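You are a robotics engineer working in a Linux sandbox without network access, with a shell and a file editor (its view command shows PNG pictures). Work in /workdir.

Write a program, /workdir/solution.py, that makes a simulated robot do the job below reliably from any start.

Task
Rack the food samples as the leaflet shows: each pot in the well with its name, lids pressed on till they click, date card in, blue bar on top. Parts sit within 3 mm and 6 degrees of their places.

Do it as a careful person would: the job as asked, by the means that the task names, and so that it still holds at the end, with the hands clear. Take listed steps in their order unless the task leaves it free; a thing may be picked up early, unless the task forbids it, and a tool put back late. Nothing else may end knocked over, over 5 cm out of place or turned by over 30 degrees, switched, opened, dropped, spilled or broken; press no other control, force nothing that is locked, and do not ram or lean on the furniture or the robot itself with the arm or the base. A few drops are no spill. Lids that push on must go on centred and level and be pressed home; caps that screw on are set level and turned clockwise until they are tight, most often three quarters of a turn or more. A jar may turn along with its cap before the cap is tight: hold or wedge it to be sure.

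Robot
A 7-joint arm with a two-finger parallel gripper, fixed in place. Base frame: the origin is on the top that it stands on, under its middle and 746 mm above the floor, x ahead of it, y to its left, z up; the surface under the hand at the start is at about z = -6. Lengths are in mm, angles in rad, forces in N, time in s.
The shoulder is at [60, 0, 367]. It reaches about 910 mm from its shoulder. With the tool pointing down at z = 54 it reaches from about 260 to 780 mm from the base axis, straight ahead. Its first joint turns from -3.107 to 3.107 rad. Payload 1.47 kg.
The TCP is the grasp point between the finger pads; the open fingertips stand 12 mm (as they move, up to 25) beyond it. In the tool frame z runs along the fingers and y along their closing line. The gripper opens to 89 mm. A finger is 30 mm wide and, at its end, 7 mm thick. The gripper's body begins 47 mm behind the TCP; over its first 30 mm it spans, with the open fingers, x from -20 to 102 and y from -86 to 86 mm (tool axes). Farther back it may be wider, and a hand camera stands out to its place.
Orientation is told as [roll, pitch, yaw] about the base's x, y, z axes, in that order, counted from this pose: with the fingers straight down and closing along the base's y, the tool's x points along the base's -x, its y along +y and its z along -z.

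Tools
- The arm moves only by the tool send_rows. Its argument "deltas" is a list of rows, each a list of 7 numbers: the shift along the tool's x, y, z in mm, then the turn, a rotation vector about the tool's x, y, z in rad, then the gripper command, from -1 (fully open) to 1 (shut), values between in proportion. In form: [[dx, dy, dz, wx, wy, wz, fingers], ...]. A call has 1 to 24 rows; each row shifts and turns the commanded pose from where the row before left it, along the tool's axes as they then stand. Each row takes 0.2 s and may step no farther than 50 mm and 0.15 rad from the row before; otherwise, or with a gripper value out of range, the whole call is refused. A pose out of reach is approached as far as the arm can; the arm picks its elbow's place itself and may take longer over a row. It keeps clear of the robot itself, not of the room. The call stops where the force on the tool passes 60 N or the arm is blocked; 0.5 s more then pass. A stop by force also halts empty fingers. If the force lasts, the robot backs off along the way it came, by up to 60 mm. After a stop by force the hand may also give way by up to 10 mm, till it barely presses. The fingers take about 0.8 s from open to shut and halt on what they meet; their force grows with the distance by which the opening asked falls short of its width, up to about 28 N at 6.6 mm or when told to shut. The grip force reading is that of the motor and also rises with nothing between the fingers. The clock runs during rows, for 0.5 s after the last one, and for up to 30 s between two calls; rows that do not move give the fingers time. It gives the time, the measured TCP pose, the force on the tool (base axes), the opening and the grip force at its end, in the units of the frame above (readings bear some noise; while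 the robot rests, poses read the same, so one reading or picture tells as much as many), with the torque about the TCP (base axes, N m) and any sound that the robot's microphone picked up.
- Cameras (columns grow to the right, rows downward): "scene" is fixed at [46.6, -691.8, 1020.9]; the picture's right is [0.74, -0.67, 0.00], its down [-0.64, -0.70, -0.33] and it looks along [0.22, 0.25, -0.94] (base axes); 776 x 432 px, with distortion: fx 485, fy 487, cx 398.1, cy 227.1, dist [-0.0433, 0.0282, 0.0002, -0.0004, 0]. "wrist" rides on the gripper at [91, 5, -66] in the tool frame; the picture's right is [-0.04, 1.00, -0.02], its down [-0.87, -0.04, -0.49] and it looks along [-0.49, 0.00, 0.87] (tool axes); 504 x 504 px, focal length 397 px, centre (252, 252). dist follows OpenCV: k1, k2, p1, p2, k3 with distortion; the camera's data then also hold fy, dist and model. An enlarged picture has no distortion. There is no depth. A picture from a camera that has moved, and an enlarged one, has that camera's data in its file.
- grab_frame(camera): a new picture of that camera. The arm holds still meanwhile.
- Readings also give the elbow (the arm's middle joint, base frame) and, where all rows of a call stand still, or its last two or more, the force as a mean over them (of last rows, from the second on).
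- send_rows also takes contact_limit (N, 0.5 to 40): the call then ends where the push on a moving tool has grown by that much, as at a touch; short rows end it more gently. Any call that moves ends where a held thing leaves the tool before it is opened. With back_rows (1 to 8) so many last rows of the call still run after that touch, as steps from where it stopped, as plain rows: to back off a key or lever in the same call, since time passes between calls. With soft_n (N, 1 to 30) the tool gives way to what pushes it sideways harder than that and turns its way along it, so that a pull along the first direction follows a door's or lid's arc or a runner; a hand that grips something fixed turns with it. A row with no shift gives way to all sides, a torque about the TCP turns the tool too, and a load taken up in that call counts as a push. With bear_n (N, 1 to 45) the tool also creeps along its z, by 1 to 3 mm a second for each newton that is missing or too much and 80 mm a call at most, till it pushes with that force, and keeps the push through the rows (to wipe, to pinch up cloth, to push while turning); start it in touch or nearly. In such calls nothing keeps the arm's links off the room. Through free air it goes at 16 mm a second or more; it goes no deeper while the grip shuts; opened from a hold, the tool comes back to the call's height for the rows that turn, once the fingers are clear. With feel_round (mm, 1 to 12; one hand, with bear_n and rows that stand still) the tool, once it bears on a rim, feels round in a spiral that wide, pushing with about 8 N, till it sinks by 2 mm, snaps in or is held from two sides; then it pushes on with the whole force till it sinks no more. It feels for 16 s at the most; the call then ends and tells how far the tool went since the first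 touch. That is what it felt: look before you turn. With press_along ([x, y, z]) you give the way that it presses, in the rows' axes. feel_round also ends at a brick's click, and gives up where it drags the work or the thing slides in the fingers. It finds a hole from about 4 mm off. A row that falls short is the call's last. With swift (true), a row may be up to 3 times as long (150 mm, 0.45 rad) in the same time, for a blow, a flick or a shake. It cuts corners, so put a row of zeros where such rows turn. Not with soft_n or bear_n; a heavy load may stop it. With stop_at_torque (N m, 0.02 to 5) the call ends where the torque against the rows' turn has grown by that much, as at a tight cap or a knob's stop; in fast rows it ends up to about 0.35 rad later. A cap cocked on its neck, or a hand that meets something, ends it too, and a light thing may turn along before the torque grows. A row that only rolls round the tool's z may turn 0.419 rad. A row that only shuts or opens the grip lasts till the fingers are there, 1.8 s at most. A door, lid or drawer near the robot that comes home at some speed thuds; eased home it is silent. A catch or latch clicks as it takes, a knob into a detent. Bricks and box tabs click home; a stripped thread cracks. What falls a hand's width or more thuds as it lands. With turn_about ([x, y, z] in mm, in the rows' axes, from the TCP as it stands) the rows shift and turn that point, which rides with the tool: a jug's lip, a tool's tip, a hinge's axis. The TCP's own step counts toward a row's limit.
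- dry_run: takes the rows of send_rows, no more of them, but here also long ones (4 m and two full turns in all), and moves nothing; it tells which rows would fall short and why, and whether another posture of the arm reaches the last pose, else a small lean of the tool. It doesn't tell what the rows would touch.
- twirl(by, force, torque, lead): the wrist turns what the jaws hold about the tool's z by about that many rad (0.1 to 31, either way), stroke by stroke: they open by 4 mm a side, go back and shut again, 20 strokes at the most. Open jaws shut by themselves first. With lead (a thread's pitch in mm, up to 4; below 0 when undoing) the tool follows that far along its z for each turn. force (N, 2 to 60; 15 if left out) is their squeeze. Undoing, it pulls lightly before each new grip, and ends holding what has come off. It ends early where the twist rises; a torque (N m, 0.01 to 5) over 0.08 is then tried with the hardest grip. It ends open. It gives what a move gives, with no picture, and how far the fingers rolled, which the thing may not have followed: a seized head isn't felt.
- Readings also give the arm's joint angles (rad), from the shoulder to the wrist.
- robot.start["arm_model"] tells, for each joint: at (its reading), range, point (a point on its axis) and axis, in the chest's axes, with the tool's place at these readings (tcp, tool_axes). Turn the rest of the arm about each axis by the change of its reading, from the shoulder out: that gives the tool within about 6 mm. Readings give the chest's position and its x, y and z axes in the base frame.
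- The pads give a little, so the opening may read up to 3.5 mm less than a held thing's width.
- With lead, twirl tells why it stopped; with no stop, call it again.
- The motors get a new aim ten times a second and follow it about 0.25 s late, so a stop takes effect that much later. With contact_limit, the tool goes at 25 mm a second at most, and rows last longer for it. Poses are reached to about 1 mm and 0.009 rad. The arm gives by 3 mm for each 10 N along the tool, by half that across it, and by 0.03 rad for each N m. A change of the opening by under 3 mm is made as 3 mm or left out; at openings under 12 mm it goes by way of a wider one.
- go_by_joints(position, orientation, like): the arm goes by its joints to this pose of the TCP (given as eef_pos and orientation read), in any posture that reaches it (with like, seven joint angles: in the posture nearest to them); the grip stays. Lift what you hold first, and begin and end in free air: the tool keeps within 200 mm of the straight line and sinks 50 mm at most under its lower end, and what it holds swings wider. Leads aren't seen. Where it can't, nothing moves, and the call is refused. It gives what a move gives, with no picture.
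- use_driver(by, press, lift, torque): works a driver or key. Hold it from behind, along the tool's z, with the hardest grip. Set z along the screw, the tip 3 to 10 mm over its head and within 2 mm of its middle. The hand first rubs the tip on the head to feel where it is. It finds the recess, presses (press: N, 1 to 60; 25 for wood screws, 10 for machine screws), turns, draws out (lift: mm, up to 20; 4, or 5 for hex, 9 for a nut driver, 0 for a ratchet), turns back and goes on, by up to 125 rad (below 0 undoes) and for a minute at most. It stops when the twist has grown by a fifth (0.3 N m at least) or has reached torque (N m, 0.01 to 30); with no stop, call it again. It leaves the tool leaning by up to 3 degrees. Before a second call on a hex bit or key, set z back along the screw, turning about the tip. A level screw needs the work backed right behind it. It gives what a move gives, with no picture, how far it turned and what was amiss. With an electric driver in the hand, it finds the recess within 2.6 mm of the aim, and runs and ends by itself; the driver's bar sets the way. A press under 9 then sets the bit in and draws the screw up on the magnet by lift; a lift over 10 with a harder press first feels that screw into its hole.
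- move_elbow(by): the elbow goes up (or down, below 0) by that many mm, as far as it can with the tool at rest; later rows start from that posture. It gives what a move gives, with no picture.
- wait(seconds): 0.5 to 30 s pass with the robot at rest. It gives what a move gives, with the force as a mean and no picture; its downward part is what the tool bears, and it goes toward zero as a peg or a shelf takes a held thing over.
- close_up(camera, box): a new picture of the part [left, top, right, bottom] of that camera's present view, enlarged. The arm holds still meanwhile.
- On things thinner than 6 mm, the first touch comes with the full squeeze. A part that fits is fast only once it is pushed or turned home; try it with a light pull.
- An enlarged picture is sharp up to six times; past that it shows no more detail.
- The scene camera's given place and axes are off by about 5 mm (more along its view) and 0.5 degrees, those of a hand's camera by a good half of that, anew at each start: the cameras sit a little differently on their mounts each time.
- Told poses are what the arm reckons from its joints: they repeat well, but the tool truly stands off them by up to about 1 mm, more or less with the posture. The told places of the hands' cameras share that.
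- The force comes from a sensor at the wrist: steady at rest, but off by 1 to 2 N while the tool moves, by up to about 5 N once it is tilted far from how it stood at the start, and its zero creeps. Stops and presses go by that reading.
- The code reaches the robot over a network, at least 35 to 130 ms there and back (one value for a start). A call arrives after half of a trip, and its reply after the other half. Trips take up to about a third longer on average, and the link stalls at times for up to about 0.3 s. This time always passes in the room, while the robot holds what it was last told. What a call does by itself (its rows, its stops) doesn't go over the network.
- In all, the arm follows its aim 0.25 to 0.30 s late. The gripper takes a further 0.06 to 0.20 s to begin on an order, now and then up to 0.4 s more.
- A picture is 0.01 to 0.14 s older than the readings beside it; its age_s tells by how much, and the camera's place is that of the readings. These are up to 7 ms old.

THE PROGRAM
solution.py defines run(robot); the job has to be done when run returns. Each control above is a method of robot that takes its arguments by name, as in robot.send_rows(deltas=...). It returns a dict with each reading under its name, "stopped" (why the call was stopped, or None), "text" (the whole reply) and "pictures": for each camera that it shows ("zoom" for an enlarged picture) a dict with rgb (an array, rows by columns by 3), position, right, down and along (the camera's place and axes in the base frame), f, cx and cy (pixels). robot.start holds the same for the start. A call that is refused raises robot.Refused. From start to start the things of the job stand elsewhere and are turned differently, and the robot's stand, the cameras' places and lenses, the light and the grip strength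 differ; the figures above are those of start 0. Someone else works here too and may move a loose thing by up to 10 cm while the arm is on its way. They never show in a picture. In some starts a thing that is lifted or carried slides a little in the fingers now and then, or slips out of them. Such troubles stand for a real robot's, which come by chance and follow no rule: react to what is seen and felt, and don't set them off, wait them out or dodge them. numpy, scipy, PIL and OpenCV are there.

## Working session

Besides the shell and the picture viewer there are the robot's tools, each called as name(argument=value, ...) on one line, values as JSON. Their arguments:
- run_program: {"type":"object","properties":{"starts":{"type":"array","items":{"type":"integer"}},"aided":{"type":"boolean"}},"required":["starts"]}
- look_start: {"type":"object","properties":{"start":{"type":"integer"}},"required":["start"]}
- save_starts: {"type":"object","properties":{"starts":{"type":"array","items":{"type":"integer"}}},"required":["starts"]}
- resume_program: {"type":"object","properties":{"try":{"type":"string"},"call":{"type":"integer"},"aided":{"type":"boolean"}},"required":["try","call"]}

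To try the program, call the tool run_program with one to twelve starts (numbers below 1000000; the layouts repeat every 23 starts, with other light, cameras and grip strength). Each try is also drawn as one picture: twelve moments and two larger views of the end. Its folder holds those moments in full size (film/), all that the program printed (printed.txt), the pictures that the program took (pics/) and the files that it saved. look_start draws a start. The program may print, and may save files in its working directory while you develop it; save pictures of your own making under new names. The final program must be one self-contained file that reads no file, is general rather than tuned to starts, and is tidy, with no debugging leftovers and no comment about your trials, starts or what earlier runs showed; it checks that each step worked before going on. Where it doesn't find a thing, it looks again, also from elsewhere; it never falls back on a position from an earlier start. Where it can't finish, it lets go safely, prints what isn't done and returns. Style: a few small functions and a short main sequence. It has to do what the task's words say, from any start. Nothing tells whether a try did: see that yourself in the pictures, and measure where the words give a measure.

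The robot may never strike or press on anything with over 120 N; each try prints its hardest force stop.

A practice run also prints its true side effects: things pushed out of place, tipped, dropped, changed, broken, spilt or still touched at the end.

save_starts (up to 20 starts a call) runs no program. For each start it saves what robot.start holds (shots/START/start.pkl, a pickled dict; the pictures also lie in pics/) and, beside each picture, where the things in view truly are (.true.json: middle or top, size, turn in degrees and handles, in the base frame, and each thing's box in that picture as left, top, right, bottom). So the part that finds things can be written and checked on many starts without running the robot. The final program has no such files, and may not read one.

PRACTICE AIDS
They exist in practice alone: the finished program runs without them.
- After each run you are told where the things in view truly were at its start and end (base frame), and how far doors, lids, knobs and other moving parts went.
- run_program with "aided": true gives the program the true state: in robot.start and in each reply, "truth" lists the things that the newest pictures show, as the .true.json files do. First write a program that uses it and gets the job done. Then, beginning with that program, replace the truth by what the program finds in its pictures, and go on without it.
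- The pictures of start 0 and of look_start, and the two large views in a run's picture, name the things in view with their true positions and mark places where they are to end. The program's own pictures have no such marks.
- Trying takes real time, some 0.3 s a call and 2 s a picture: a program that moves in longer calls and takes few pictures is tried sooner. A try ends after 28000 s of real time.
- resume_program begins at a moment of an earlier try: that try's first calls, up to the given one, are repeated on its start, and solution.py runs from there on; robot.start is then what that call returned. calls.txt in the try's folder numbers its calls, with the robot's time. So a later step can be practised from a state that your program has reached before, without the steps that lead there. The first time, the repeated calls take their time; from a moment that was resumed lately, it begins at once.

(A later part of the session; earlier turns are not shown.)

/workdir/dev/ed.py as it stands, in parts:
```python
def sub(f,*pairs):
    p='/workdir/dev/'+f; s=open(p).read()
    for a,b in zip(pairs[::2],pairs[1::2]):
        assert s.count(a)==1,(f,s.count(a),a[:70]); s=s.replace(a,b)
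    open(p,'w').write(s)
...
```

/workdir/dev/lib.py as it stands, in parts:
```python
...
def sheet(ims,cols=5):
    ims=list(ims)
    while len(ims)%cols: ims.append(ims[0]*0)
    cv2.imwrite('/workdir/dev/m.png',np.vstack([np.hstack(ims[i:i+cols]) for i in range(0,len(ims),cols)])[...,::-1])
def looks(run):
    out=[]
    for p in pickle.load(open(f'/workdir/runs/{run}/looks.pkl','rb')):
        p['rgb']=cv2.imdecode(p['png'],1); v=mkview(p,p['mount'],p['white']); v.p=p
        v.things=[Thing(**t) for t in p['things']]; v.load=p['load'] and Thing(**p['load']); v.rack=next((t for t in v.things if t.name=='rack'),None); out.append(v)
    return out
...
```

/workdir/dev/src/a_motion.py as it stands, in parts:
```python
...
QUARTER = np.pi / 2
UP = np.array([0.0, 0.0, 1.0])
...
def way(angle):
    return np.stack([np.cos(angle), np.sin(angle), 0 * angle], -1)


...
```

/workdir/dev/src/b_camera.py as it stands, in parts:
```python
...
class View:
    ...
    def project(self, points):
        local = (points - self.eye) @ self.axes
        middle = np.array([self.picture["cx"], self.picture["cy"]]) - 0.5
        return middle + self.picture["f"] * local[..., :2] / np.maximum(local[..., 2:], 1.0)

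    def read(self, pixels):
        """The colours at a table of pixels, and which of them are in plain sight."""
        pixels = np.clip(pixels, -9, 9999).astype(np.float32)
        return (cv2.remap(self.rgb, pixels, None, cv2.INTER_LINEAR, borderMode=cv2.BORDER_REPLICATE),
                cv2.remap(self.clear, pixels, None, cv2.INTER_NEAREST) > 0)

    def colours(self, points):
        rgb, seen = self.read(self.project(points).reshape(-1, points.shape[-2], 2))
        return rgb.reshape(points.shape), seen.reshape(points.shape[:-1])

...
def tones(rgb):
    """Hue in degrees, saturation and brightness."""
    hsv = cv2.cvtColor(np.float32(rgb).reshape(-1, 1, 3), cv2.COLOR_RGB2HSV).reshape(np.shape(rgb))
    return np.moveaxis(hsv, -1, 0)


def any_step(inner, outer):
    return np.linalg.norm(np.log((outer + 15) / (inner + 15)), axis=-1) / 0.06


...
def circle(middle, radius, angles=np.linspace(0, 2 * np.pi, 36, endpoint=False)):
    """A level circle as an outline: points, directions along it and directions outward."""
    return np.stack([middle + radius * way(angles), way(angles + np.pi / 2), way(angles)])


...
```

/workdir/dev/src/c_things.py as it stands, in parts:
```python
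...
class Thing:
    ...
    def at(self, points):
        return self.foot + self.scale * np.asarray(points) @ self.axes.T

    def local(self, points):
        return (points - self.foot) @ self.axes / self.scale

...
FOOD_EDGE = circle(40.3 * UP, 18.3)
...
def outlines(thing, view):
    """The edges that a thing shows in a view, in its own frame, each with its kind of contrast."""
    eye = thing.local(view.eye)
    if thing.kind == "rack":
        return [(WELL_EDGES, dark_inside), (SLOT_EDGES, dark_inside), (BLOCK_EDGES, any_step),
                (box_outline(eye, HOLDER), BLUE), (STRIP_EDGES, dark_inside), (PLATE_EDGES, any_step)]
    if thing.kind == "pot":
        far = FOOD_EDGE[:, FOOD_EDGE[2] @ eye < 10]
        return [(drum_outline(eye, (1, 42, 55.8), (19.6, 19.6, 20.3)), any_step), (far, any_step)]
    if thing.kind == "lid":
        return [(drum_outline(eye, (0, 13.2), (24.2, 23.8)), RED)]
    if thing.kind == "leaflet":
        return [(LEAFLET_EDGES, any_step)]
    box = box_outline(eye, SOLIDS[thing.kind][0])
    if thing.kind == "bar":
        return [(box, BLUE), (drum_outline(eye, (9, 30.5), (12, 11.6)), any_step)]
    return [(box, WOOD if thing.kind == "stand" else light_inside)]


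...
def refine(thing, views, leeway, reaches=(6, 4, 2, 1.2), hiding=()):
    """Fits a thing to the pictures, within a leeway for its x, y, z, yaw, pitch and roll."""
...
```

```bash
cd /workdir/dev && cat lib.py brief.py lg.sh ed.py smoke.py
```

```text
import glob, pickle, time, sys, os
exec(''.join(open(f).read() for f in sorted(glob.glob('/workdir/dev/src/*.py'))))
np.set_printoptions(suppress=True, precision=2, linewidth=200)
def mkview(p, mount=np.zeros(6), white=1.0):
    v = View(dict(p, tcp=p['at']), p['axes'], p['opening'], mount, white); v.tag = p.get('tag'); return v
def datasets(pat='01[01]_*'):
    for f in sorted(glob.glob(f'/workdir/runs/{pat}/views.pkl')):
        yield (f.split('/')[-2],) + pickle.load(open(f, 'rb'))
def calibrated():
    cal=pickle.load(open('/workdir/dev/cal.pkl','rb'))
    for name,pics,known in datasets():
        foot,yaw,s,m=cal[name]; rack=Thing('rack',foot,yaw,s); w=white_of(mkview(pics[1],m),rack)
        yield name,[mkview(p,m,w) for p in pics],known,rack
ROBOT=Thing('robot',np.zeros(3))
def overlay(v,things,W=200,out=330,gain=1.3):
    c=v.project(things[0].at([0,0,SOLIDS[things[0].kind][0][6]/2])); k=out/W
    im=cv2.warpAffine(np.clip(v.rgb*gain,0,255).astype(np.uint8),np.c_[np.eye(2)*k,out/2-k*c],(out,out),flags=cv2.INTER_CUBIC)
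    for t,col in zip(things,[(0,255,255),(255,0,255),(255,255,0)]):
        for sh,_ in outlines(t,v):
            for p in (v.project(t.outline(sh)[0])-c)*k+out/2: cv2.circle(im,tuple(np.clip(p*4,-9999,9999).round().astype(int).tolist()),4,col,-1,cv2.LINE_AA,2)
    return im
def sheet(ims,cols=5):
    ims=list(ims)
    while len(ims)%cols: ims.append(ims[0]*0)
    cv2.imwrite('/workdir/dev/m.png',np.vstack([np.hstack(ims[i:i+cols]) for i in range(0,len(ims),cols)])[...,::-1])
def looks(run):
    out=[]
    for p in pickle.load(open(f'/workdir/runs/{run}/looks.pkl','rb')):
        p['rgb']=cv2.imdecode(p['png'],1); v=mkview(p,p['mount'],p['white']); v.p=p
        v.things=[Thing(**t) for t in p['things']]; v.load=p['load'] and Thing(**p['load']); v.rack=next((t for t in v.things if t.name=='rack'),None); out.append(v)
    return out
def true_of(v,t):
    key={'card':'date'}.get(t.name,t.name); h=max(b[6] for b in SOLIDS[t.kind])/2
    u=min((u for u in v.p['truth'] if key in u['name']),key=lambda u:np.linalg.norm(t.at([0,0,h])-u['centre']))
    return Thing(t.name,np.array(u['centre'])-h*t.scale*UP,t.yaw,t.scale),u
def draw(v,things,hid=(),k=2,gain=1.4):
    im=cv2.resize(np.clip(v.rgb*gain,0,255).astype(np.uint8),None,fx=k,fy=k,interpolation=cv2.INTER_CUBIC)
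    for t,col in zip(things,[(0,255,255),(255,0,255),(255,255,0)]):
        for sh,_ in outlines(t,v):
            P=t.at(sh[0]); P=P[in_sight(P,v,hid)]
            for p in (v.project(P)+.5)*k-.5: cv2.circle(im,tuple(np.clip(p*4,-9999,9999).round().astype(int).tolist()),7,col,-1,cv2.LINE_AA,2)
    return im
def surveys(pat='*'):
    """names of all recorded surveys"""
    return [f.split('/')[-2] for f in sorted(glob.glob(f'/workdir/runs/{pat}/looks.pkl'))]
def survey_of(run):
    L=looks(run); i=([i for i,v in enumerate(L) if len(v.things)>14]+[len(L)])[0]
    T={}
    for v in L[:i]:
        for u in v.p['truth']: T[(u['name'],*u['centre'])]=u
    V=[v for v in L[:i] if v.rack][:6]
    return V,V[0].rack,list(T.values())
def off(t,T):
    return min((np.linalg.norm(t.foot[:2]-u['centre'][:2]) for u in T if {'card':'date'}.get(t.name,t.name) in u['name']),default=999)
def pmap(f,xs):
    import multiprocessing as mp
    cv2.setNumThreads(1)
    with mp.get_context('fork').Pool(os.cpu_count()) as p: return p.map(f,xs,1)
# brief.py PATTERN : one line of statistics and the unusual events per run
import glob,re,sys,numpy as np
for d in sorted(glob.glob('/workdir/runs/'+sys.argv[1])):
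    try: T=open(d+'/log.txt').read()
    except: continue
    ev=[];cur=''
    for l in T.splitlines():
        if l.startswith('bring'): cur=l.split()[1][:4]
        if l.startswith('press'): cur='press'
        if m:=re.match(r'\s+#(\d+)',l): n=m[1]
        if 'TROUBLE' in l and 'in bring' not in l or 'HEARD' in l or 'Error' in l: ev.append(f'#{n} '+l.replace('!! ','').replace('TROUBLE in ','')[:75])
        elif l.startswith('search') and 'rack' not in l: ev.append(l)
        elif 'regrasp' in l: ev.append('re')
        elif 'feel_round' in l: ev.append('feel')
        elif 'passed its limit' in l: ev.append(f'#{n} {cur} FORCE '+re.search(r'limit at (\d+)',l)[1])
        elif (m:=re.search(r'-> above (\S+)',l)) and abs(float(m[1]))>2.5: ev.append(f'{cur} {m[1]}')
    S={}
    for k,x,y,m,u in re.findall(r'seated (\w+) \[(\S+) (\S+)\] (\S+) (\d*)',T):
        S.setdefault(k if k in('lid','card','bar') else 'pot',[]).append((np.hypot(float(x),float(y)),-float(m),float(u or 0)))
    rm=[float(m) for m in re.findall(r'refine rack d .*? m (\S+)',T)]
    print(d.split('/')[-1],' '.join(f'{k}:d{np.max(v,0)[0]:.1f},m{-np.max(v,0)[1]:.2f}'+(f',u{np.max(v,0)[2]:.0f}' if k=='pot' else '') for k,v in S.items()),'|',' | '.join(ev))
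#!/bin/bash
# lg.sh RUN FROM TO : log lines between call numbers
awk -v a=$2 -v b=$3 '/^    #/{n=substr($1,2)+0} n>=a&&n<=b' /workdir/runs/$1/log.txt | grep -v -E "^ +refine|^lower|^release|^line_up|^recognise|^approach|^plan_grasp|^shows_seated|send 1  .*F\[-?[01].0 -?[01].0 -?[01].0\] w[0-9.]*/[01] " | sed -E 's/\.0\b//g; s/-0\b([] ])/0\1/g; s/^ +//; s/STOP stopped in row ([0-9]+): the force on the tool changed.*/TOUCH \1/; s/; the commanded.*//; s/\{.contact_limit.: ([0-9]+)\}/cl\1/' | cut -c1-190
def sub(f,*pairs):
    p='/workdir/dev/'+f; s=open(p).read()
    for a,b in zip(pairs[::2],pairs[1::2]):
        assert s.count(a)==1,(f,s.count(a),a[:70]); s=s.replace(a,b)
    open(p,'w').write(s)
def func(f,name,new):
    """replace a def (top-level or method) by new text"""
    import re
    p='/workdir/dev/'+f; s=open(p).read(); m=re.search(r'^( *)def '+name+r'\(',s,re.M); ind=m.group(1)
    e=re.compile(r'\n+(?=^ {0,%d}\S)|\n*\Z'%len(ind),re.M).search(s,m.end())
    open(p,'w').write(s[:m.start()]+new.strip('\n')+s[e.start():] if new.strip() else s[:m.start()]+s[e.end():])
# smoke.py : runs ../solution.py against a fake robot that replays recorded pictures (catches crashes only)
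import pickle,os,sys,copy,numpy as np,cv2
from scipy.spatial.transform import Rotation as R
os.makedirs('/tmp/smoke',exist_ok=True); os.chdir('/tmp/smoke')
G={'__name__':'__main__'}; exec(compile(open('/workdir/solution.py').read(),'solution.py','exec'),G)
P=pickle.load(open('/workdir/runs/019_start1/looks.pkl','rb'))
class Fake:
    class Refused(Exception): pass
    def __init__(s):
        s.start=pickle.load(open('/workdir/shots/1/start.pkl','rb')); s.p=np.array(s.start['eef_pos']); s.o=R.from_euler('xyz',s.start['orientation']); s.w=88.9; s.i=0; s.start.setdefault('stopped',None)
    def r(s,stop=None): return dict(s.start,eef_pos=s.p.tolist(),orientation=s.o.as_euler('xyz').tolist(),opening=s.w+3,stopped=stop,heard='snap',text='')
    def send_rows(s,deltas,**k):
        F=R.from_matrix(np.diag([-1.,1,-1])); assert 0<len(deltas)<=24
        for d in deltas:
            assert np.linalg.norm(d[:3])<=50 and np.linalg.norm(d[3:6])<=.15 and abs(d[6])<=1 and all(type(x) is float for x in d)
            s.p=s.p+(s.o*F).apply(d[:3]); s.o=s.o*F*R.from_rotvec(d[3:6])*F.inv(); s.w=44.45*(1-d[6])
        if k.get('contact_limit')==4: s.p[2]+=8+np.random.choice([0,0,16]); return s.r('touch')
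        return s.r()
    def go_by_joints(s,position,orientation,like): s.p=np.array(position); s.o=R.from_euler('xyz',orientation); return s.r()
    def grab_frame(s,camera):
        p=P[min(s.i,13+s.i%40)]; s.i+=1
        return dict(pictures={'wrist':dict({k:p[k] for k in('position','right','down','along','f','cx','cy')},rgb=cv2.imdecode(p['png'],1))},truth=p['truth'])
def force(name,val):
    f=G[name]; n={}
    def g(b,*a,**k):
        key=getattr(a[0],'kind',''); n[key]=n.get(key,0)+1
        if n[key]<3:
            old=[(t,dict(t.__dict__)) for t in b.things]; f(b,*a,**k)
            for t,d in old: t.__dict__.update(d)
        return val()
    G[name]=g
np.random.seed(1)
force('recognise',lambda:np.random.rand()>.15); force('follow_rack',lambda:1.); force('shows_seated',lambda:np.random.rand()>.2); force('looks_deep',lambda:np.random.rand()>.5)
G['run'](Fake()); print('smoke done')
```

```bash
cd /workdir/dev && grep -n -E "moved|hollow|TROUBLE|HEARD|^take|^set_down" ../runs/024_start9/log.txt | sed -n 25,75p | cut -c1-170; echo; grep -n -E "moved|hollow|TROUBLE|HEARD|^take|^set_down" ../runs/024_start4/log.txt | sed -n 25,75p | cut -c1-170
```

```text
321:      moved stew sample pot [195.0, 538.0, 18.0] [203.0, 523.0, 11.0] tilt 89
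336:  -> hollow [0.9 0.92 0.97]
337:take lid lid
342:set_down
353:take lid lid
358:set_down
369:take lid lid
374:set_down
395:  -> hollow [0.87 0.9 0.94]
396:take lid lid
401:set_down
412:take lid lid
417:set_down
429:take lid lid
434:set_down
474:take stew stew
479:set_down
490:take stew stew
495:set_down
512:      moved stew sample pot [203.0, 523.0, 11.0] [222.0, 490.0, 18.0] tilt 0
518:take stew stew
527:      moved stew sample pot [222.0, 490.0, 18.0] [234.0, 309.0, 84.0] tilt 0
540:      moved stew sample pot [234.0, 309.0, 84.0] [234.0, 309.0, 29.0] tilt 0
558:take rice rice
563:set_down
575:take rice rice
580:set_down
598:      moved rice sample pot [425.0, -17.0, 10.0] [451.0, 0.0, 18.0] tilt 0
604:take rice rice
613:      moved rice sample pot [451.0, 0.0, 18.0] [289.0, 295.0, 83.0] tilt 0
626:      moved rice sample pot [289.0, 295.0, 83.0] [289.0, 295.0, 29.0] tilt 0
646:take peas peas
651:set_down
662:take peas peas
667:set_down
682:      moved peas sample pot [571.0, 177.0, 11.0] [566.0, 156.0, 18.0] tilt 0
688:take peas peas
697:      moved peas sample pot [566.0, 156.0, 18.0] [344.0, 280.0, 84.0] tilt 0
710:      moved peas sample pot [344.0, 280.0, 84.0] [345.0, 281.0, 29.0] tilt 0
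727:take beetroot beetroot
732:set_down
744:take beetroot beetroot
749:set_down
766:      moved beetroot sample pot [283.0, 415.0, 11.0] [251.0, 454.0, 18.0] tilt 0
772:take beetroot beetroot
782:      moved beetroot sample pot [251.0, 454.0, 18.0] [399.0, 266.0, 83.0] tilt 0
795:      moved beetroot sample pot [399.0, 266.0, 83.0] [400.0, 266.0, 29.0] tilt 0
812:take custard custard
817:set_down
828:take custard custard
833:set_down

320:      moved stew sample pot [229.0, -58.0, 27.0] [199.0, -387.0, 20.0] tilt 89
333:  -> hollow [0.9 0.93 0.96]
334:take lid lid
339:set_down
353:take lid lid
358:set_down
369:take lid lid
374:set_down
393:  -> hollow [0.91 0.93 0.96]
394:take lid lid
399:set_down
412:take lid lid
417:set_down
428:take lid lid
433:set_down
437:!! TROUBLE in set_down the hand did not arrive (out of reach)
438:!! TROUBLE lay the hand did not arrive (out of reach)
442:set_down
498:!! TROUBLE in search the lid was not found
```

```bash
cd /workdir/dev && sed -n 328,385p ../runs/024_start9/log.txt | grep -v refine | sed -E 's/\.0\b//g; s/STOP stopped in row ([0-9]+): the force on the tool changed.*/TOUCH \1/; s/^ +//' | cut -c1-150; python3 - <<'E'
exec(open('/workdir/dev/lib.py').read())
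for run in ('024_start9','024_start4'):
    Ls=looks(run); T={}
    for v in Ls:
        if v.tag=='over':
            for u in v.p['truth']:
                if 'lid' in u['name']: T[tuple(u['centre'])]=u
    print(run,[(k,u.get('tilt'),u.get('size')) for k,u in T.items()])
E
```

```text
#194 send 11  t378 [692.6 249.1 90.5] [0 0.01 -2.88] F[1 -0 1] w70.1/0 q[0.4 1 0 1.2 -0 0.9 0.1]  
#195 send 1  t379 [690 248.2 86.3] [0 0 -2.88] F[0 -0 -0] w70.1/0 q[0.4 1 0 1.2 -0 0.9 0.1]  
#196 send 1  t380 [690 248.1 86.3] [0 0 -2.88] F[0 -0 -0] w70.1/0 q[0.4 1 0 1.2 -0 0.9 0.1]  
#197 send 1  t380 [690 248.2 86.3] [0 0 -2.88] F[0 -0 -0] w70.1/0 q[0.4 1 0 1.2 -0 0.9 0.1]  
look 24 #198
recognise lid
-> err[0.4 -0.7 0.5] tilt 0/0 true 0
-> hollow [0.9 0.92 0.97]
take lid lid
#199 send 1  t381 [689.8 247.6 76.8] [0 0 -2.88] F[0 -0 -0] w70.1/0 q[0.4 1 0 1.2 -0 0.9 0.1]  
#200 send 12 {'contact_limit': 8} t384 [689.3 247.2 17.1] [0 0 -2.88] F[0 -0 0] w70.1/0 q[0.4 1.2 0 1.1 -0 0.8 0.1]  
#201 send 1  t386 [689.3 247.1 17] [0 0 -2.88] F[0 -0 0] w46.7/20 q[0.4 1.2 0 1.1 -0 0.8 0.1]  
#202 send 4  t387 [689.4 247.1 36.5] [0 0 -2.88] F[0 -0 -0] w46.7/19 q[0.4 1.1 0 1.1 -0 0.9 0.1]  
set_down
#203 send 24  t393 [653.7 281.2 48.5] [0 0 -1.31] F[0 -1 -0] w46.7/19 q[0.2 1.1 0.3 1.3 -0.3 0.8 -1.2]  
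lower
#204 send 16 {'contact_limit': 4} t397 [654.2 281.8 16.8] [0 0 -1.31] F[0 -0 0] w46.7/19 q[0.2 1.1 0.3 1.2 -0.4 0.8 -1.2]  TOUCH 16
-> above 0.5
release
#205 send 1  t398 [654.1 281.7 16.7] [0 0 -1.31] F[0 -0 0] w59.5/0 q[0.2 1.1 0.3 1.2 -0.4 0.8 -1.2]  
#206 send 5  t400 [653.4 281.3 86.5] [0 0 -1.31] F[0 -1 -0] w59.5/0 q[0.2 1 0.3 1.3 -0.3 0.9 -1.2]  
#207 send 1  t400 [653.9 281.3 86.7] [0 0 -1.31] F[0 -1 -0] w59.5/0 q[0.2 1 0.3 1.3 -0.3 0.9 -1.2]  
#208 send 1  t402 [653.9 281.3 86.6] [0 0 -1.31] F[0 -1 -0] w69.6/0 q[0.2 1 0.3 1.3 -0.3 0.9 -1.2]  
#209 send 6  t404 [646.4 313.6 84.7] [0 -0.47 -1.31] F[1 -0 -0] w69.6/0 q[0.6 1.2 0.1 0.9 -0.6 1.3 -1]  
take lid lid
#210 send 1  t406 [646.6 308.7 74.6] [0 -0.47 -1.31] F[1 -1 -0] w69.6/0 q[0.6 1.2 0.1 0.9 -0.6 1.2 -1]  
#211 send 12 {'contact_limit': 8} t409 [653.7 282.6 19.9] [0 -0.47 -1.31] F[1 -1 0] w69.6/0 q[0.5 1.3 0.1 1 -0.6 1.1 -1]  
#212 send 1  t411 [653.8 282.7 20.1] [0 -0.47 -1.31] F[0 -0 0] w46.7/20 q[0.5 1.3 0.1 1 -0.6 1.1 -1]  
#213 send 4  t412 [651 290.8 41] [0 -0.47 -1.31] F[0 -0 -0] w46.7/19 q[0.6 1.2 0.1 1 -0.6 1.2 -1]  
set_down
#214 send 24  t418 [659.4 259.4 47.5] [0 1.1 -1.31] F[0 -1 -0] w46.7/19 q[-0.4 1.6 0.9 1.1 0.1 1.1 -2]  
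lower
#215 send 16 {'contact_limit': 4} t421 [659.7 259.4 15.2] [0 1.1 -1.31] F[0 -0 0] w46.7/19 q[-0.3 1.6 0.9 1 0.1 1.1 -2]  TOUCH 16
-> above -0.6
release
#216 send 1  t422 [659.7 259.3 15.1] [0 1.1 -1.31] F[1 -1 -0] w59.5/0 q[-0.3 1.6 0.9 1 0.1 1.1 -2]  
#217 send 5  t424 [675.3 198.8 46.7] [0 1.1 -1.31] F[0 -0 -0] w59.5/0 q[-0.4 1.6 0.9 0.9 0.1 1.2 -2]  
#218 send 1  t425 [675.3 199.1 46.5] [0 1.1 -1.31] F[0 -0 -0] w59.5/0 q[-0.4 1.6 0.9 0.9 0.1 1.2 -2]  
#219 send 1  t426 [675.3 199.1 46.5] [0 1.1 -1.31] F[0 -0 -0] w69.6/0 q[-0.4 1.6 0.9 0.9 0.1 1.2 -2]  
#220 send 15  t430 [640.8 331.9 94.2] [0 -0.47 -1.31] F[1 -0 0] w69.6/0 q[0.6 1.2 0.2 0.8 -0.6 1.4 -0.9]  
take lid lid
#221 send 1  t431 [642.1 327.7 84.4] [0 -0.47 -1.31] F[1 -0 -0] w69.6/0 q[0.6 1.2 0.2 0.8 -0.6 1.3 -0.9]  
#222 send 12 {'contact_limit': 8} t434 [649.6 301.2 31.4] [0 -0.47 -1.31] F[0 -0 -0] w69.6/0 q[0.5 1.3 0.2 0.9 -0.7 1.2 -0.9]  
#223 send 1  t436 [649.7 301.2 31.5] [0 -0.47 -1.31] F[0 -0 -0] w47.2/19 q[0.5 1.3 0.2 0.9 -0.7 1.2 -0.9]  
#224 send 4  t437 [646.5 309.6 52.6] [0 -0.47 -1.31] F[0 -1 -0] w47.2/18 q[0.5 1.3 0.2 0.9 -0.6 1.3 -0.9]  
set_down
#225 send 24  t442 [658.2 266.6 62.9] [0.01 1.1 -1.31] F[0 -1 -0] w47.2/20 q[-0.4 1.6 1 1.1 -0 1 -1.9]  
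lower
#226 send 21 {'contact_limit': 4} t447 [658.2 266.7 21.6] [0.01 1.1 -1.31] F[0 -0 0] w47.2/19 q[-0.4 1.7 1 1 -0 1.1 -1.9]  TOUCH 19
-> above 4.5
release
#227 send 1  t448 [658.2 266.7 21.5] [0.01 1.1 -1.31] F[0 -0 -0] w60/0 q[-0.4 1.7 1 1 -0 1.1 -1.9]  
#228 send 5  t450 [675 206 53.5] [0.01 1.1 -1.3] F[0 -0 -0] w60/0 q[-0.4 1.6 1 0.9 -0 1.2 -2]  
#229 send 1  t450 [674.7 206 53.6] [0.01 1.1 -1.3] F[0 -1 -0] w60/0 q[-0.4 1.6 1 0.9 -0 1.2 -2]  
approach lid lid
#230 send 1  t451 [674.7 206 53.6] [0.01 1.1 -1.3] F[0 -1 -0] w70.1/0 q[-0.4 1.6 1 0.9 -0 1.2 -2]  
plan_grasp lid lid
024_start9 [((567.0, -22.0, -3.0), 0, [48.0, 48.0, 13.0]), ((673.0, 104.0, -3.0), 0, [48.0, 48.0, 13.0]), ((545.0, 45.0, -3.0), 0, [48.0, 48.0, 13.0]), ((663.0, 194.0, -3.0), 180, [48.0, 48.0, 13.0]), ((655.0, 284.0, -3.0), 180, [48.0, 48.0, 13.0])]
024_start4 []
```

```bash
cd /workdir/dev && ./lg.sh 024_start4 250 275; python3 - <<'E'
exec(open('/workdir/dev/lib.py').read())
for run in ('024_start9','024_start4'):
    Ls=looks(run)
    print(run,[(i,v.tag) for i,v in enumerate(Ls) if v.tag.startswith(('down','over'))])
E
```

```text
#250 send 1  t482 [167.9 -302.2 29.4] [0 -0.47 -3.14] F[0 0 0] w48.5/21 q[-1.3 0.5 0.3 2.5 -1 0.7 -0.2]  
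#251 send 4  t484 [176 -302.1 50.4] [0 -0.47 -3.14] F[-1 0 0] w48.5/21 q[-1.3 0.4 0.3 2.5 -0.9 0.7 -0.3]  
set_down
#252 send 24  t489 [143.8 -302.5 56.7] [0.02 1.1 -3.13] F[1 0 2] w48.5/21 q[-3.1 1.1 0.9 2.6 0.1 0.5 -2.3]  
#253 send 16 cl4 t493 [144.6 -302 24.2] [0.01 1.1 -3.13] F[1 0 2] w48.5/21 q[-3 1.2 0.8 2.5 0.1 0.5 -2.3]  TOUCH 16
-> above -0.1
#255 send 5  t496 [81.8 -302.4 55.5] [0 1.11 -3.13] F[1 0 1] w60.5/0 q[-3.1 1 0.8 2.4 0.2 0.7 -2.4]  
#258 send 15  t501 [218 -302.6 102.1] [0 -0.47 3.14] F[0 0 0] w70.5/0 q[-2.7 -0.8 2 2.4 0.6 0.8 -1.3]  
take lid lid
#260 send 12 cl8 t505 [186.4 -302.6 39.1] [0 -0.47 3.14] F[0 0 0] w70.5/0 q[-2.9 -0.9 2.2 2.5 0.7 0.6 -1.4]  
#261 send 1  t506 [185.8 -302.4 39.8] [0 -0.47 3.14] F[0 0 0] w47.2/18 q[-2.9 -0.9 2.2 2.5 0.7 0.6 -1.4]  
#262 send 4  t508 [194.4 -302.6 60.9] [0 -0.47 3.14] F[0 0 0] w47.2/18 q[-2.9 -0.9 2.1 2.5 0.7 0.7 -1.4]  
set_down
#263 send 24  t512 [164.3 -301.4 68.7] [0.01 0.67 3.14] F[1 0 1] w47.2/18 q[-3.1 -2 1.9 2.7 2.5 2.4 -2.4]  
#264 send 1  t513 [164.3 -301.4 68.5] [0.01 0.67 3.14] F[1 0 1] w47.2/18 q[-3.1 -2 1.9 2.7 2.5 2.4 -2.4]  
#265 send 3  t514 [164.7 -300.5 68] [0.01 0.68 3.14] F[1 0 1] w47.2/18 q[-3.1 -2 1.9 2.7 2.5 2.4 -2.4]  
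!! TROUBLE in set_down the hand did not arrive (out of reach)
!! TROUBLE lay the hand did not arrive (out of reach)
recover
#266 send 3  t515 [163.8 -300.1 70.4] [0.01 0.68 3.14] F[1 0 1] w47.2/17 q[-3.1 -2 1.9 2.8 2.5 2.4 -2.4]  
#267 send 1  t515 [163.9 -300.1 70.2] [0.01 0.68 3.14] F[1 0 1] w47.2/18 q[-3.1 -2 1.9 2.8 2.5 2.4 -2.4]  
set_down
#268 send 19  t520 [186.6 -301.6 71.8] [0 -0.48 -3.14] F[0 0 0] w47.2/18 q[-2.5 -1.9 1.7 2.4 1.5 1.6 -1.8]  
#269 send 16 cl4 t524 [186.9 -301.6 39.7] [0 -0.47 -3.14] F[-1 0 0] w47.2/18 q[-2.5 -1.7 1.9 2.4 1.4 1.4 -1.8]  TOUCH 15
-> above 0.4
#271 send 5  t526 [218.3 -301 102] [0 -0.47 -3.14] F[0 0 0] w60.5/0 q[-2.5 -1.7 1.7 2.4 1.3 1.5 -1.7]  
search lid
#273 send 11  t530 [298 -451.6 345] [0 0 2.05] F[0 0 0] w60.5/0 q[-3.1 -1 1.4 1.8 1 1.6 -0.7]  
#274 go_b 0  t534 [149 -371.5 355] [0 0.36 1.89] F[0 0 1] w60.5/0 q[-0.6 -0.7 -0.7 2.6 -0.6 0.9 0.4]  
look 25 #276
-> False
024_start9 [(15, 'down custard'), (17, 'down beetroot'), (19, 'down peas'), (21, 'down rice'), (23, 'down stew'), (26, 'over'), (27, 'over'), (28, 'over'), (29, 'over'), (30, 'over'), (31, 'over')]
024_start4 [(14, 'down rice'), (16, 'down beetroot'), (18, 'down peas'), (20, 'down custard'), (22, 'down stew')]
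```

```bash
cd /workdir/dev
python3 - <<'E'
exec(open('/workdir/dev/lib.py').read())
ims=[]
for run in ('024_start9','024_start4'):
    Ls=looks(run)
    for v in Ls:
        if v.tag.startswith('down') or v.tag=='over':
            for u in v.p['truth']:
                if 'pot' in u['name'] and u.get('tilt',0)>45 and (v.tag=='over' or v.tag[5:] in u['name']):
                    c=v.project(np.array(u['centre'],float))
                    if (c>20).all() and (c<484).all():
                        k=2.2; ims.append(cv2.warpAffine(np.clip(v.rgb*1.2,0,255).astype(np.uint8),np.c_[np.eye(2)*k,90-k*c],(180,180),flags=cv2.INTER_CUBIC))
print(len(ims)); sheet(ims[:28],7)
print(u)
E
```

```text
32
{'name': 'pot lid', 'centre': [432.0, -572.0, 6.0], 'size': [49.0, 49.0, 13.0], 'yaw': -106.0, 'tilt': 0, 'foot_top_z': [-1.0, 12.0]}
```

View /workdir/dev/m.png

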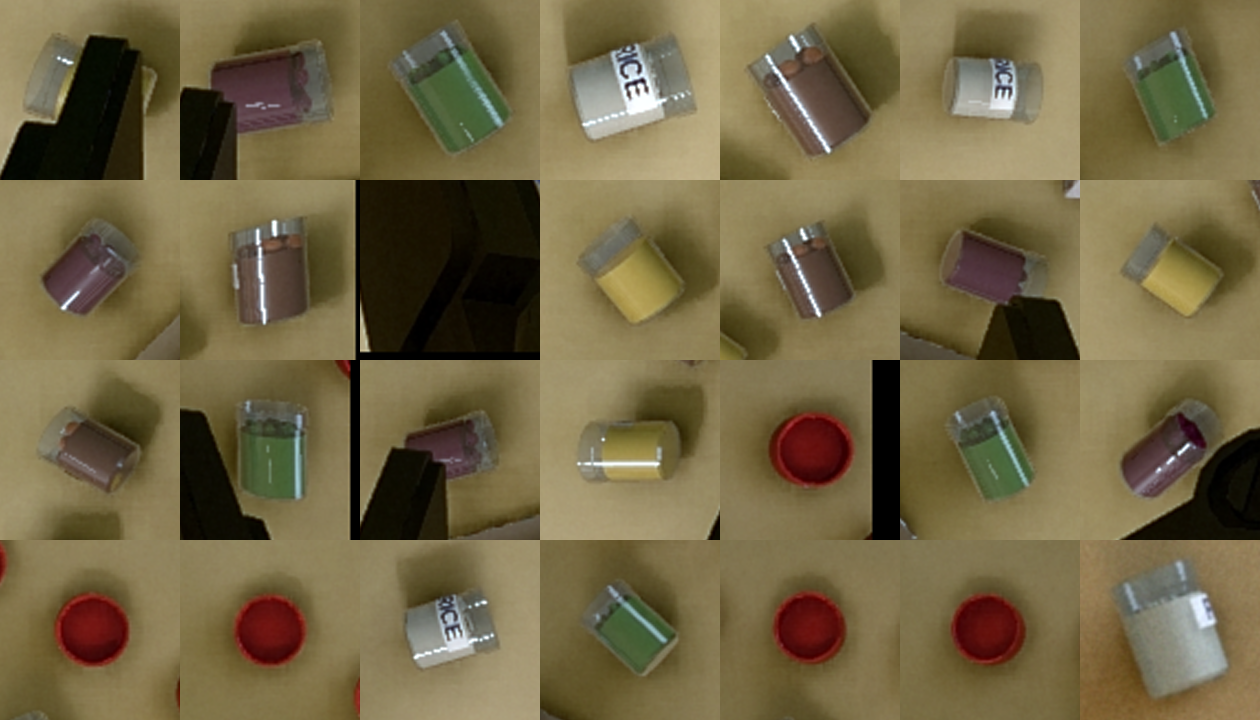

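```bash
cd /workdir/dev && python3 - <<'E'
exec(open('ed.py').read())
sub('src/c_things.py','far = FOOD_EDGE[:, FOOD_EDGE[2] @ eye < 10]','food = FOOD_EDGE[:, FOOD_EDGE[2] @ eye * np.sign(eye[2] - 40) < 10]','any_step), (far, any_step)]','any_step), (food, any_step)]')
E
cat > t10.py <<'E'
exec(open('/workdir/dev/lib.py').read())
def cases():
    for run in ('024_start9','024_start4','019_start6','022_start6','023_start6'):
        for i,v in enumerate(looks(run)):
            if v.load or v.eye[2]<300: continue
            us=[u for u in v.p['truth'] if 'sample' in u['name'] and u.get('tilt',0)>45 and v.colours(np.array([[u['centre']]],float))[1].all()]
            if us: yield run,i,v,us
if __name__=='__main__':
  for run,i,v,us in cases():
    for u in us:
        s=v.rack.scale; name=u['name'].split()[0]; c=np.array(u['centre'],float)
        r=[refine(Thing(name,c-28*s*way(y),y,s,QUARTER),[v],(2,2,0,.3,0,0),(6,3,1.5)) for y in np.arange(0,6.28,.52)]
        t,m=max(r,key=lambda p:p[1]); m2=max([p[1] for p in r if np.cos(p[0].yaw-t.yaw)<0])
        e=t.local(v.eye); a=np.arctan2(e[1],e[0])+np.linspace(-.7,.7,9)
        col=np.array([np.median(v.colours(t.at(circle(z*UP,19,a)[0]))[0],0) for z in (9,19,37,47)])
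        tab=np.median(v.colours(t.at([[0,y,z] for y in(-34,34) for z in range(0,57,8)]))[0],0)
        h,sa,va=tones(col[0])
        print(run[1:],i,name[:4],f'm {m:.2f}/{m2:.2f} step {any_step(col[0],col[1]):.1f}/{any_step(col[2],col[3]):.1f}/{any_step(col[1],col[3]):.1f} h{h:.0f} s{sa:.2f} v{np.log(va/tab.max()):.2f} red{np.log(col[0,0]/col[0,1]*tab[1]/tab[0]):.2f} clear',tones(col[3])[:2].round(2),'tab',tones(tab)[:2].round(2))
E
python3 t10.py | sort -k3,3 | cut -c1-150
```

```text
19_start6 100 beet m 0.90/0.83 step 2.5/5.5/3.8 h337 s0.24 v-0.47 red0.13 clear [6.44 0.16] tab [37.32  0.34]
19_start6 101 beet m 0.95/0.84 step 0.9/9.6/9.9 h349 s0.30 v-0.60 red0.24 clear [68.37  0.05] tab [41.06  0.36]
19_start6 108 beet m 0.91/0.83 step 4.0/1.9/7.4 h336 s0.31 v-0.56 red0.28 clear [355.61   0.19] tab [37.82  0.23]
19_start6 109 beet m 0.89/0.84 step 1.2/8.2/7.7 h337 s0.33 v-0.56 red0.26 clear [55.02  0.15] tab [38.14  0.36]
19_start6 29 beet m 0.92/0.78 step 0.7/9.7/9.8 h339 s0.32 v-0.56 red0.25 clear [39.03  0.23] tab [39.72  0.38]
19_start6 31 beet m 0.92/0.84 step 1.1/10.6/10.1 h343 s0.31 v-0.54 red0.21 clear [44.57  0.21] tab [35.22  0.38]
19_start6 33 beet m 0.97/0.78 step 2.1/9.1/10.6 h343 s0.31 v-0.53 red0.23 clear [37.11  0.2 ] tab [38.85  0.38]
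19_start6 36 beet m 0.96/0.83 step 1.4/10.5/10.6 h342 s0.35 v-0.53 red0.28 clear [41.98  0.18] tab [37.95  0.36]
19_start6 54 beet m 0.94/0.87 step 1.5/6.2/4.8 h335 s0.25 v-0.50 red0.13 clear [343.63   0.22] tab [36.98  0.36]
19_start6 55 beet m 0.91/0.87 step 0.7/11.1/10.3 h341 s0.31 v-0.58 red0.23 clear [49.34  0.13] tab [40.12  0.39]
19_start6 62 beet m 0.91/0.84 step 3.1/4.3/3.4 h337 s0.23 v-0.47 red0.10 clear [346.39   0.14] tab [36.67  0.37]
19_start6 63 beet m 0.92/0.78 step 0.9/11.6/10.4 h339 s0.32 v-0.58 red0.23 clear [59.01  0.07] tab [36.17  0.37]
19_start6 70 beet m 0.90/0.85 step 1.5/4.4/4.6 h336 s0.25 v-0.51 red0.15 clear [11.85  0.19] tab [38.21  0.36]
19_start6 71 beet m 0.93/0.84 step 0.5/11.4/10.5 h340 s0.32 v-0.57 red0.21 clear [38.93  0.06] tab [33.01  0.36]
19_start6 78 beet m 0.92/0.87 step 2.8/1.2/5.0 h339 s0.33 v-0.52 red0.33 clear [347.46   0.17] tab [41.46  0.2 ]
19_start6 79 beet m 0.91/0.88 step 8.3/0.3/0.9 h37 s0.10 v-0.42 red-0.12 clear [342.21   0.33] tab [32.38  0.31]
19_start6 92 beet m 0.91/0.80 step 2.8/3.9/3.0 h338 s0.28 v-0.48 red0.18 clear [350.04   0.17] tab [38.1   0.36]
19_start6 93 beet m 0.93/0.87 step 0.7/10.4/10.1 h347 s0.30 v-0.58 red0.21 clear [67.17  0.11] tab [36.56  0.35]
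22_start6 27 beet m 0.84/0.83 step 5.8/2.0/8.1 h58 s0.08 v-0.23 red-0.21 clear [349.37   0.4 ] tab [33.9   0.44]
22_start6 29 beet m 0.82/0.81 step 1.7/14.7/11.7 h350 s0.30 v-0.46 red0.21 clear [37.01  0.2 ] tab [37.32  0.34]
22_start6 30 beet m 0.93/0.87 step 1.0/19.0/12.4 h339 s0.39 v-0.46 red0.31 clear [40.62  0.2 ] tab [36.    0.43]
22_start6 31 beet m 0.86/0.83 step 0.5/6.1/6.9 h355 s0.38 v-0.60 red0.29 clear [5.68 0.15] tab [35.43  0.43]
22_start6 37 beet m 0.84/0.83 step 0.4/6.3/8.0 h348 s0.40 v-0.54 red0.28 clear [348.13   0.18] tab [34.18  0.46]
24_start4 16 beet m 0.86/0.83 step 7.3/0.5/0.7 h287 s0.02 v-0.39 red-0.22 clear [350.15   0.32] tab [35.79  0.53]
24_start4 18 beet m 0.93/0.75 step 0.6/8.4/7.5 h346 s0.32 v-0.42 red0.18 clear [48.2   0.17] tab [38.32  0.52]
24_start4 20 beet m 0.82/0.81 step 9.3/0.6/0.5 h73 s0.10 v-0.31 red-0.27 clear [343.06   0.32] tab [35.22  0.53]
24_start4 26 beet m 0.85/0.85 step 1.7/0.3/1.0 h345 s0.18 v-0.53 red-0.05 clear [353.07   0.32] tab [35.68  0.53]
24_start4 27 beet m 0.89/0.82 step 8.3/0.9/1.4 h77 s0.06 v-0.28 red-0.26 clear [352.81   0.3 ] tab [35.87  0.54]
24_start4 28 beet m 0.92/0.87 step 0.4/9.6/8.6 h350 s0.33 v-0.41 red0.15 clear [53.44  0.15] tab [35.48  0.54]
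24_start4 35 beet m 1.00/0.91 step 1.0/14.8/16.7 h336 s0.25 v-0.46 red0.06 clear [212.96   0.17] tab [36.86  0.53]
24_start9 17 beet m 1.00/0.84 step 3.5/9.3/9.3 h14 s0.20 v-0.36 red0.04 clear [13.9   0.42] tab [45.13  0.48]
24_start9 26 beet m 0.90/0.86 step 0.6/2.5/3.1 h349 s0.29 v-0.35 red0.23 clear [4.11 0.22] tab [45.5   0.45]
24_start9 27 beet m 1.00/0.85 step 1.0/10.6/11.2 h341 s0.33 v-0.38 red0.28 clear [47.62  0.22] tab [45.69  0.48]
23_start6 32 cust m 0.92/0.83 step 0.7/15.4/9.7 h51 s0.68 v0.03 red-0.08 clear [62.81  0.12] tab [36.77  0.44]
23_start6 34 cust m 0.82/0.82 step 12.5/0.5/17.1 h39 s0.20 v-0.10 red-0.11 clear [49.57  0.62] tab [37.03  0.43]
23_start6 35 cust m 0.99/0.86 step 0.4/17.7/10.1 h50 s0.68 v0.06 red-0.09 clear [71.27  0.12] tab [34.27  0.44]
24_start4 20 cust m 1.00/0.93 step 0.6/8.2/8.2 h53 s0.56 v0.47 red-0.17 clear [60.85  0.09] tab [41.67  0.71]
24_start4 27 cust m 0.99/0.84 step 0.7/8.3/8.1 h50 s0.56 v0.20 red-0.16 clear [69.97  0.09] tab [37.29  0.59]
24_start4 28 cust m 0.99/0.89 step 0.7/8.9/9.0 h52 s0.55 v0.16 red-0.20 clear [87.18  0.09] tab [36.17  0.61]
24_start4 34 cust m 0.96/0.84 step 8.5/1.3/1.4 h96 s0.06 v-0.24 red-0.32 clear [47.47  0.51] tab [36.75  0.64]
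24_start9 17 cust m 0.95/0.81 step 0.8/6.9/7.0 h48 s0.54 v-0.04 red0.03 clear [54.78  0.14] tab [44.98  0.32]
24_start9 23 cust m 0.94/0.71 step 0.5/7.4/7.5 h50 s0.57 v0.01 red0.01 clear [61.97  0.13] tab [45.37  0.35]
24_start9 26 cust m 0.96/0.80 step 0.2/4.7/5.1 h48 s0.50 v0.16 red0.01 clear [49.95  0.23] tab [45.68  0.37]
24_start9 27 cust m 0.88/0.83 step 0.3/8.4/8.7 h48 s0.54 v0.14 red0.02 clear [52.66  0.15] tab [45.09  0.39]
24_start9 28 cust m 0.95/0.79 step 0.1/7.9/8.5 h49 s0.55 v0.10 red0.01 clear [58.9   0.12] tab [45.34  0.39]
24_start9 29 cust m 0.95/0.88 step 9.5/3.1/5.1 h53 s0.63 v-0.30 red0.01 clear [44.59  0.36] tab [46.63  0.3 ]
24_start4 18 peas m 0.99/0.83 step 0.8/7.7/7.6 h112 s0.42 v-0.36 red-0.69 clear [78.12  0.12] tab [36.88  0.55]
24_start4 27 peas m 0.89/0.87 step 1.1/8.0/7.8 h114 s0.41 v-0.27 red-0.71 clear [60.31  0.13] tab [36.6   0.57]
24_start4 28 peas m 0.91/0.81 step 0.8/6.7/6.7 h117 s0.42 v-0.26 red-0.76 clear [88.81  0.14] tab [36.44  0.57]
24_start4 34 peas m 0.98/0.97 step 29.3/5.7/4.5 h50 s0.91 v-1.36 red-0.07 clear [113.46   0.32] tab [36.07  0.54]
24_start9 19 peas m 0.82/0.82 step 0.5/5.3/4.7 h94 s0.38 v-0.07 red-0.35 clear [98.    0.12] tab [47.24  0.5 ]
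24_start9 21 peas m 0.95/0.78 step 0.4/6.1/5.7 h94 s0.43 v-0.07 red-0.39 clear [55.01  0.21] tab [47.38  0.51]
24_start9 26 peas m 0.87/0.77 step 0.7/7.1/6.9 h102 s0.39 v-0.12 red-0.43 clear [93.27  0.11] tab [46.48  0.48]
24_start9 30 peas m 0.93/0.88 step 0.6/6.5/6.5 h92 s0.39 v-0.07 red-0.36 clear [91.21  0.26] tab [45.49  0.5 ]
24_start9 31 peas m 0.82/0.78 step 0.2/6.7/6.9 h96 s0.42 v-0.02 red-0.43 clear [71.46  0.1 ] tab [45.91  0.54]
24_start4 14 rice m 0.96/0.76 step 0.1/6.1/6.6 h74 s0.09 v0.02 red-0.20 clear [116.31   0.05] tab [36.56  0.42]
24_start4 22 rice m 0.99/0.71 step 0.3/8.4/6.3 h75 s0.08 v0.06 red-0.20 clear [84.07  0.08] tab [37.57  0.44]
24_start4 25 rice m 0.96/0.74 step 0.9/6.5/5.6 h60 s0.07 v0.09 red-0.16 clear [92.66  0.09] tab [39.39  0.43]
24_start4 26 rice m 0.99/0.75 step 0.5/7.4/6.9 h55 s0.06 v0.07 red-0.18 clear [138.37   0.05] tab [37.72  0.45]
24_start4 30 rice m 1.00/0.96 step 9.1/0.5/1.3 h107 s0.08 v-0.31 red-0.24 clear [70.79  0.08] tab [37.65  0.45]
24_start4 31 rice m 0.91/0.80 step 0.9/12.2/13.0 h97 s0.04 v0.24 red-0.22 clear [153.78   0.05] tab [38.06  0.47]
24_start4 32 rice m 0.97/0.75 step 0.2/8.6/8.3 h79 s0.06 v0.15 red-0.22 clear [78.94  0.06] tab [36.76  0.46]
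24_start4 37 rice m 0.96/0.73 step 0.5/12.7/12.1 h178 s0.05 v0.31 red-0.26 clear [160.91   0.07] tab [37.71  0.52]
24_start9 21 rice m 0.93/0.85 step 0.4/20.2/9.6 h99 s0.04 v0.05 red-0.12 clear [70.04  0.1 ] tab [44.58  0.34]
24_start9 26 rice m 1.00/0.76 step 1.4/11.1/6.3 h94 s0.05 v0.04 red-0.12 clear [50.25  0.21] tab [45.57  0.36]
24_start9 31 rice m 0.92/0.87 step 0.7/19.1/10.1 h93 s0.06 v0.02 red-0.13 clear [68.34  0.11] tab [44.45  0.34]
24_start4 25 stew m 0.89/0.86 step 0.4/23.1/3.3 h23 s0.29 v-0.25 red-0.09 clear [30.2   0.26] tab [35.96  0.62]
24_start4 26 stew m 0.84/0.82 step 11.3/1.0/15.5 h22 s0.16 v-0.16 red-0.18 clear [25.57  0.25] tab [37.18  0.66]
24_start4 27 stew m 0.89/0.88 step 2.1/13.6/9.6 h30 s0.29 v-0.24 red-0.09 clear [43.27  0.23] tab [36.72  0.56]
24_start4 31 stew m 0.95/0.90 step 0.4/23.1/1.1 h20 s0.24 v-0.30 red-0.11 clear [23.01  0.23] tab [37.28  0.66]
24_start4 32 stew m 0.92/0.83 step 0.2/21.1/1.9 h26 s0.30 v-0.25 red-0.08 clear [28.43  0.28] tab [38.03  0.66]
24_start9 23 stew m 0.86/0.79 step 0.2/3.6/3.1 h26 s0.37 v-0.33 red0.13 clear [29.89  0.3 ] tab [46.73  0.45]
24_start9 26 stew m 1.00/0.86 step 0.2/0.3/1.1 h22 s0.35 v-0.25 red0.16 clear [21.91  0.36] tab [49.15  0.47]
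24_start9 27 stew m 0.93/0.87 step 0.3/1.1/1.1 h22 s0.32 v-0.27 red0.12 clear [32.27  0.3 ] tab [46.17  0.44]
24_start9 28 stew m 0.96/0.83 step 0.3/4.5/4.8 h22 s0.35 v-0.35 red0.13 clear [29.7   0.31] tab [44.87  0.45]
24_start9 29 stew m 0.99/0.80 step 0.6/13.6/13.7 h26 s0.38 v-0.40 red0.14 clear [50.1   0.22] tab [45.89  0.43]
```

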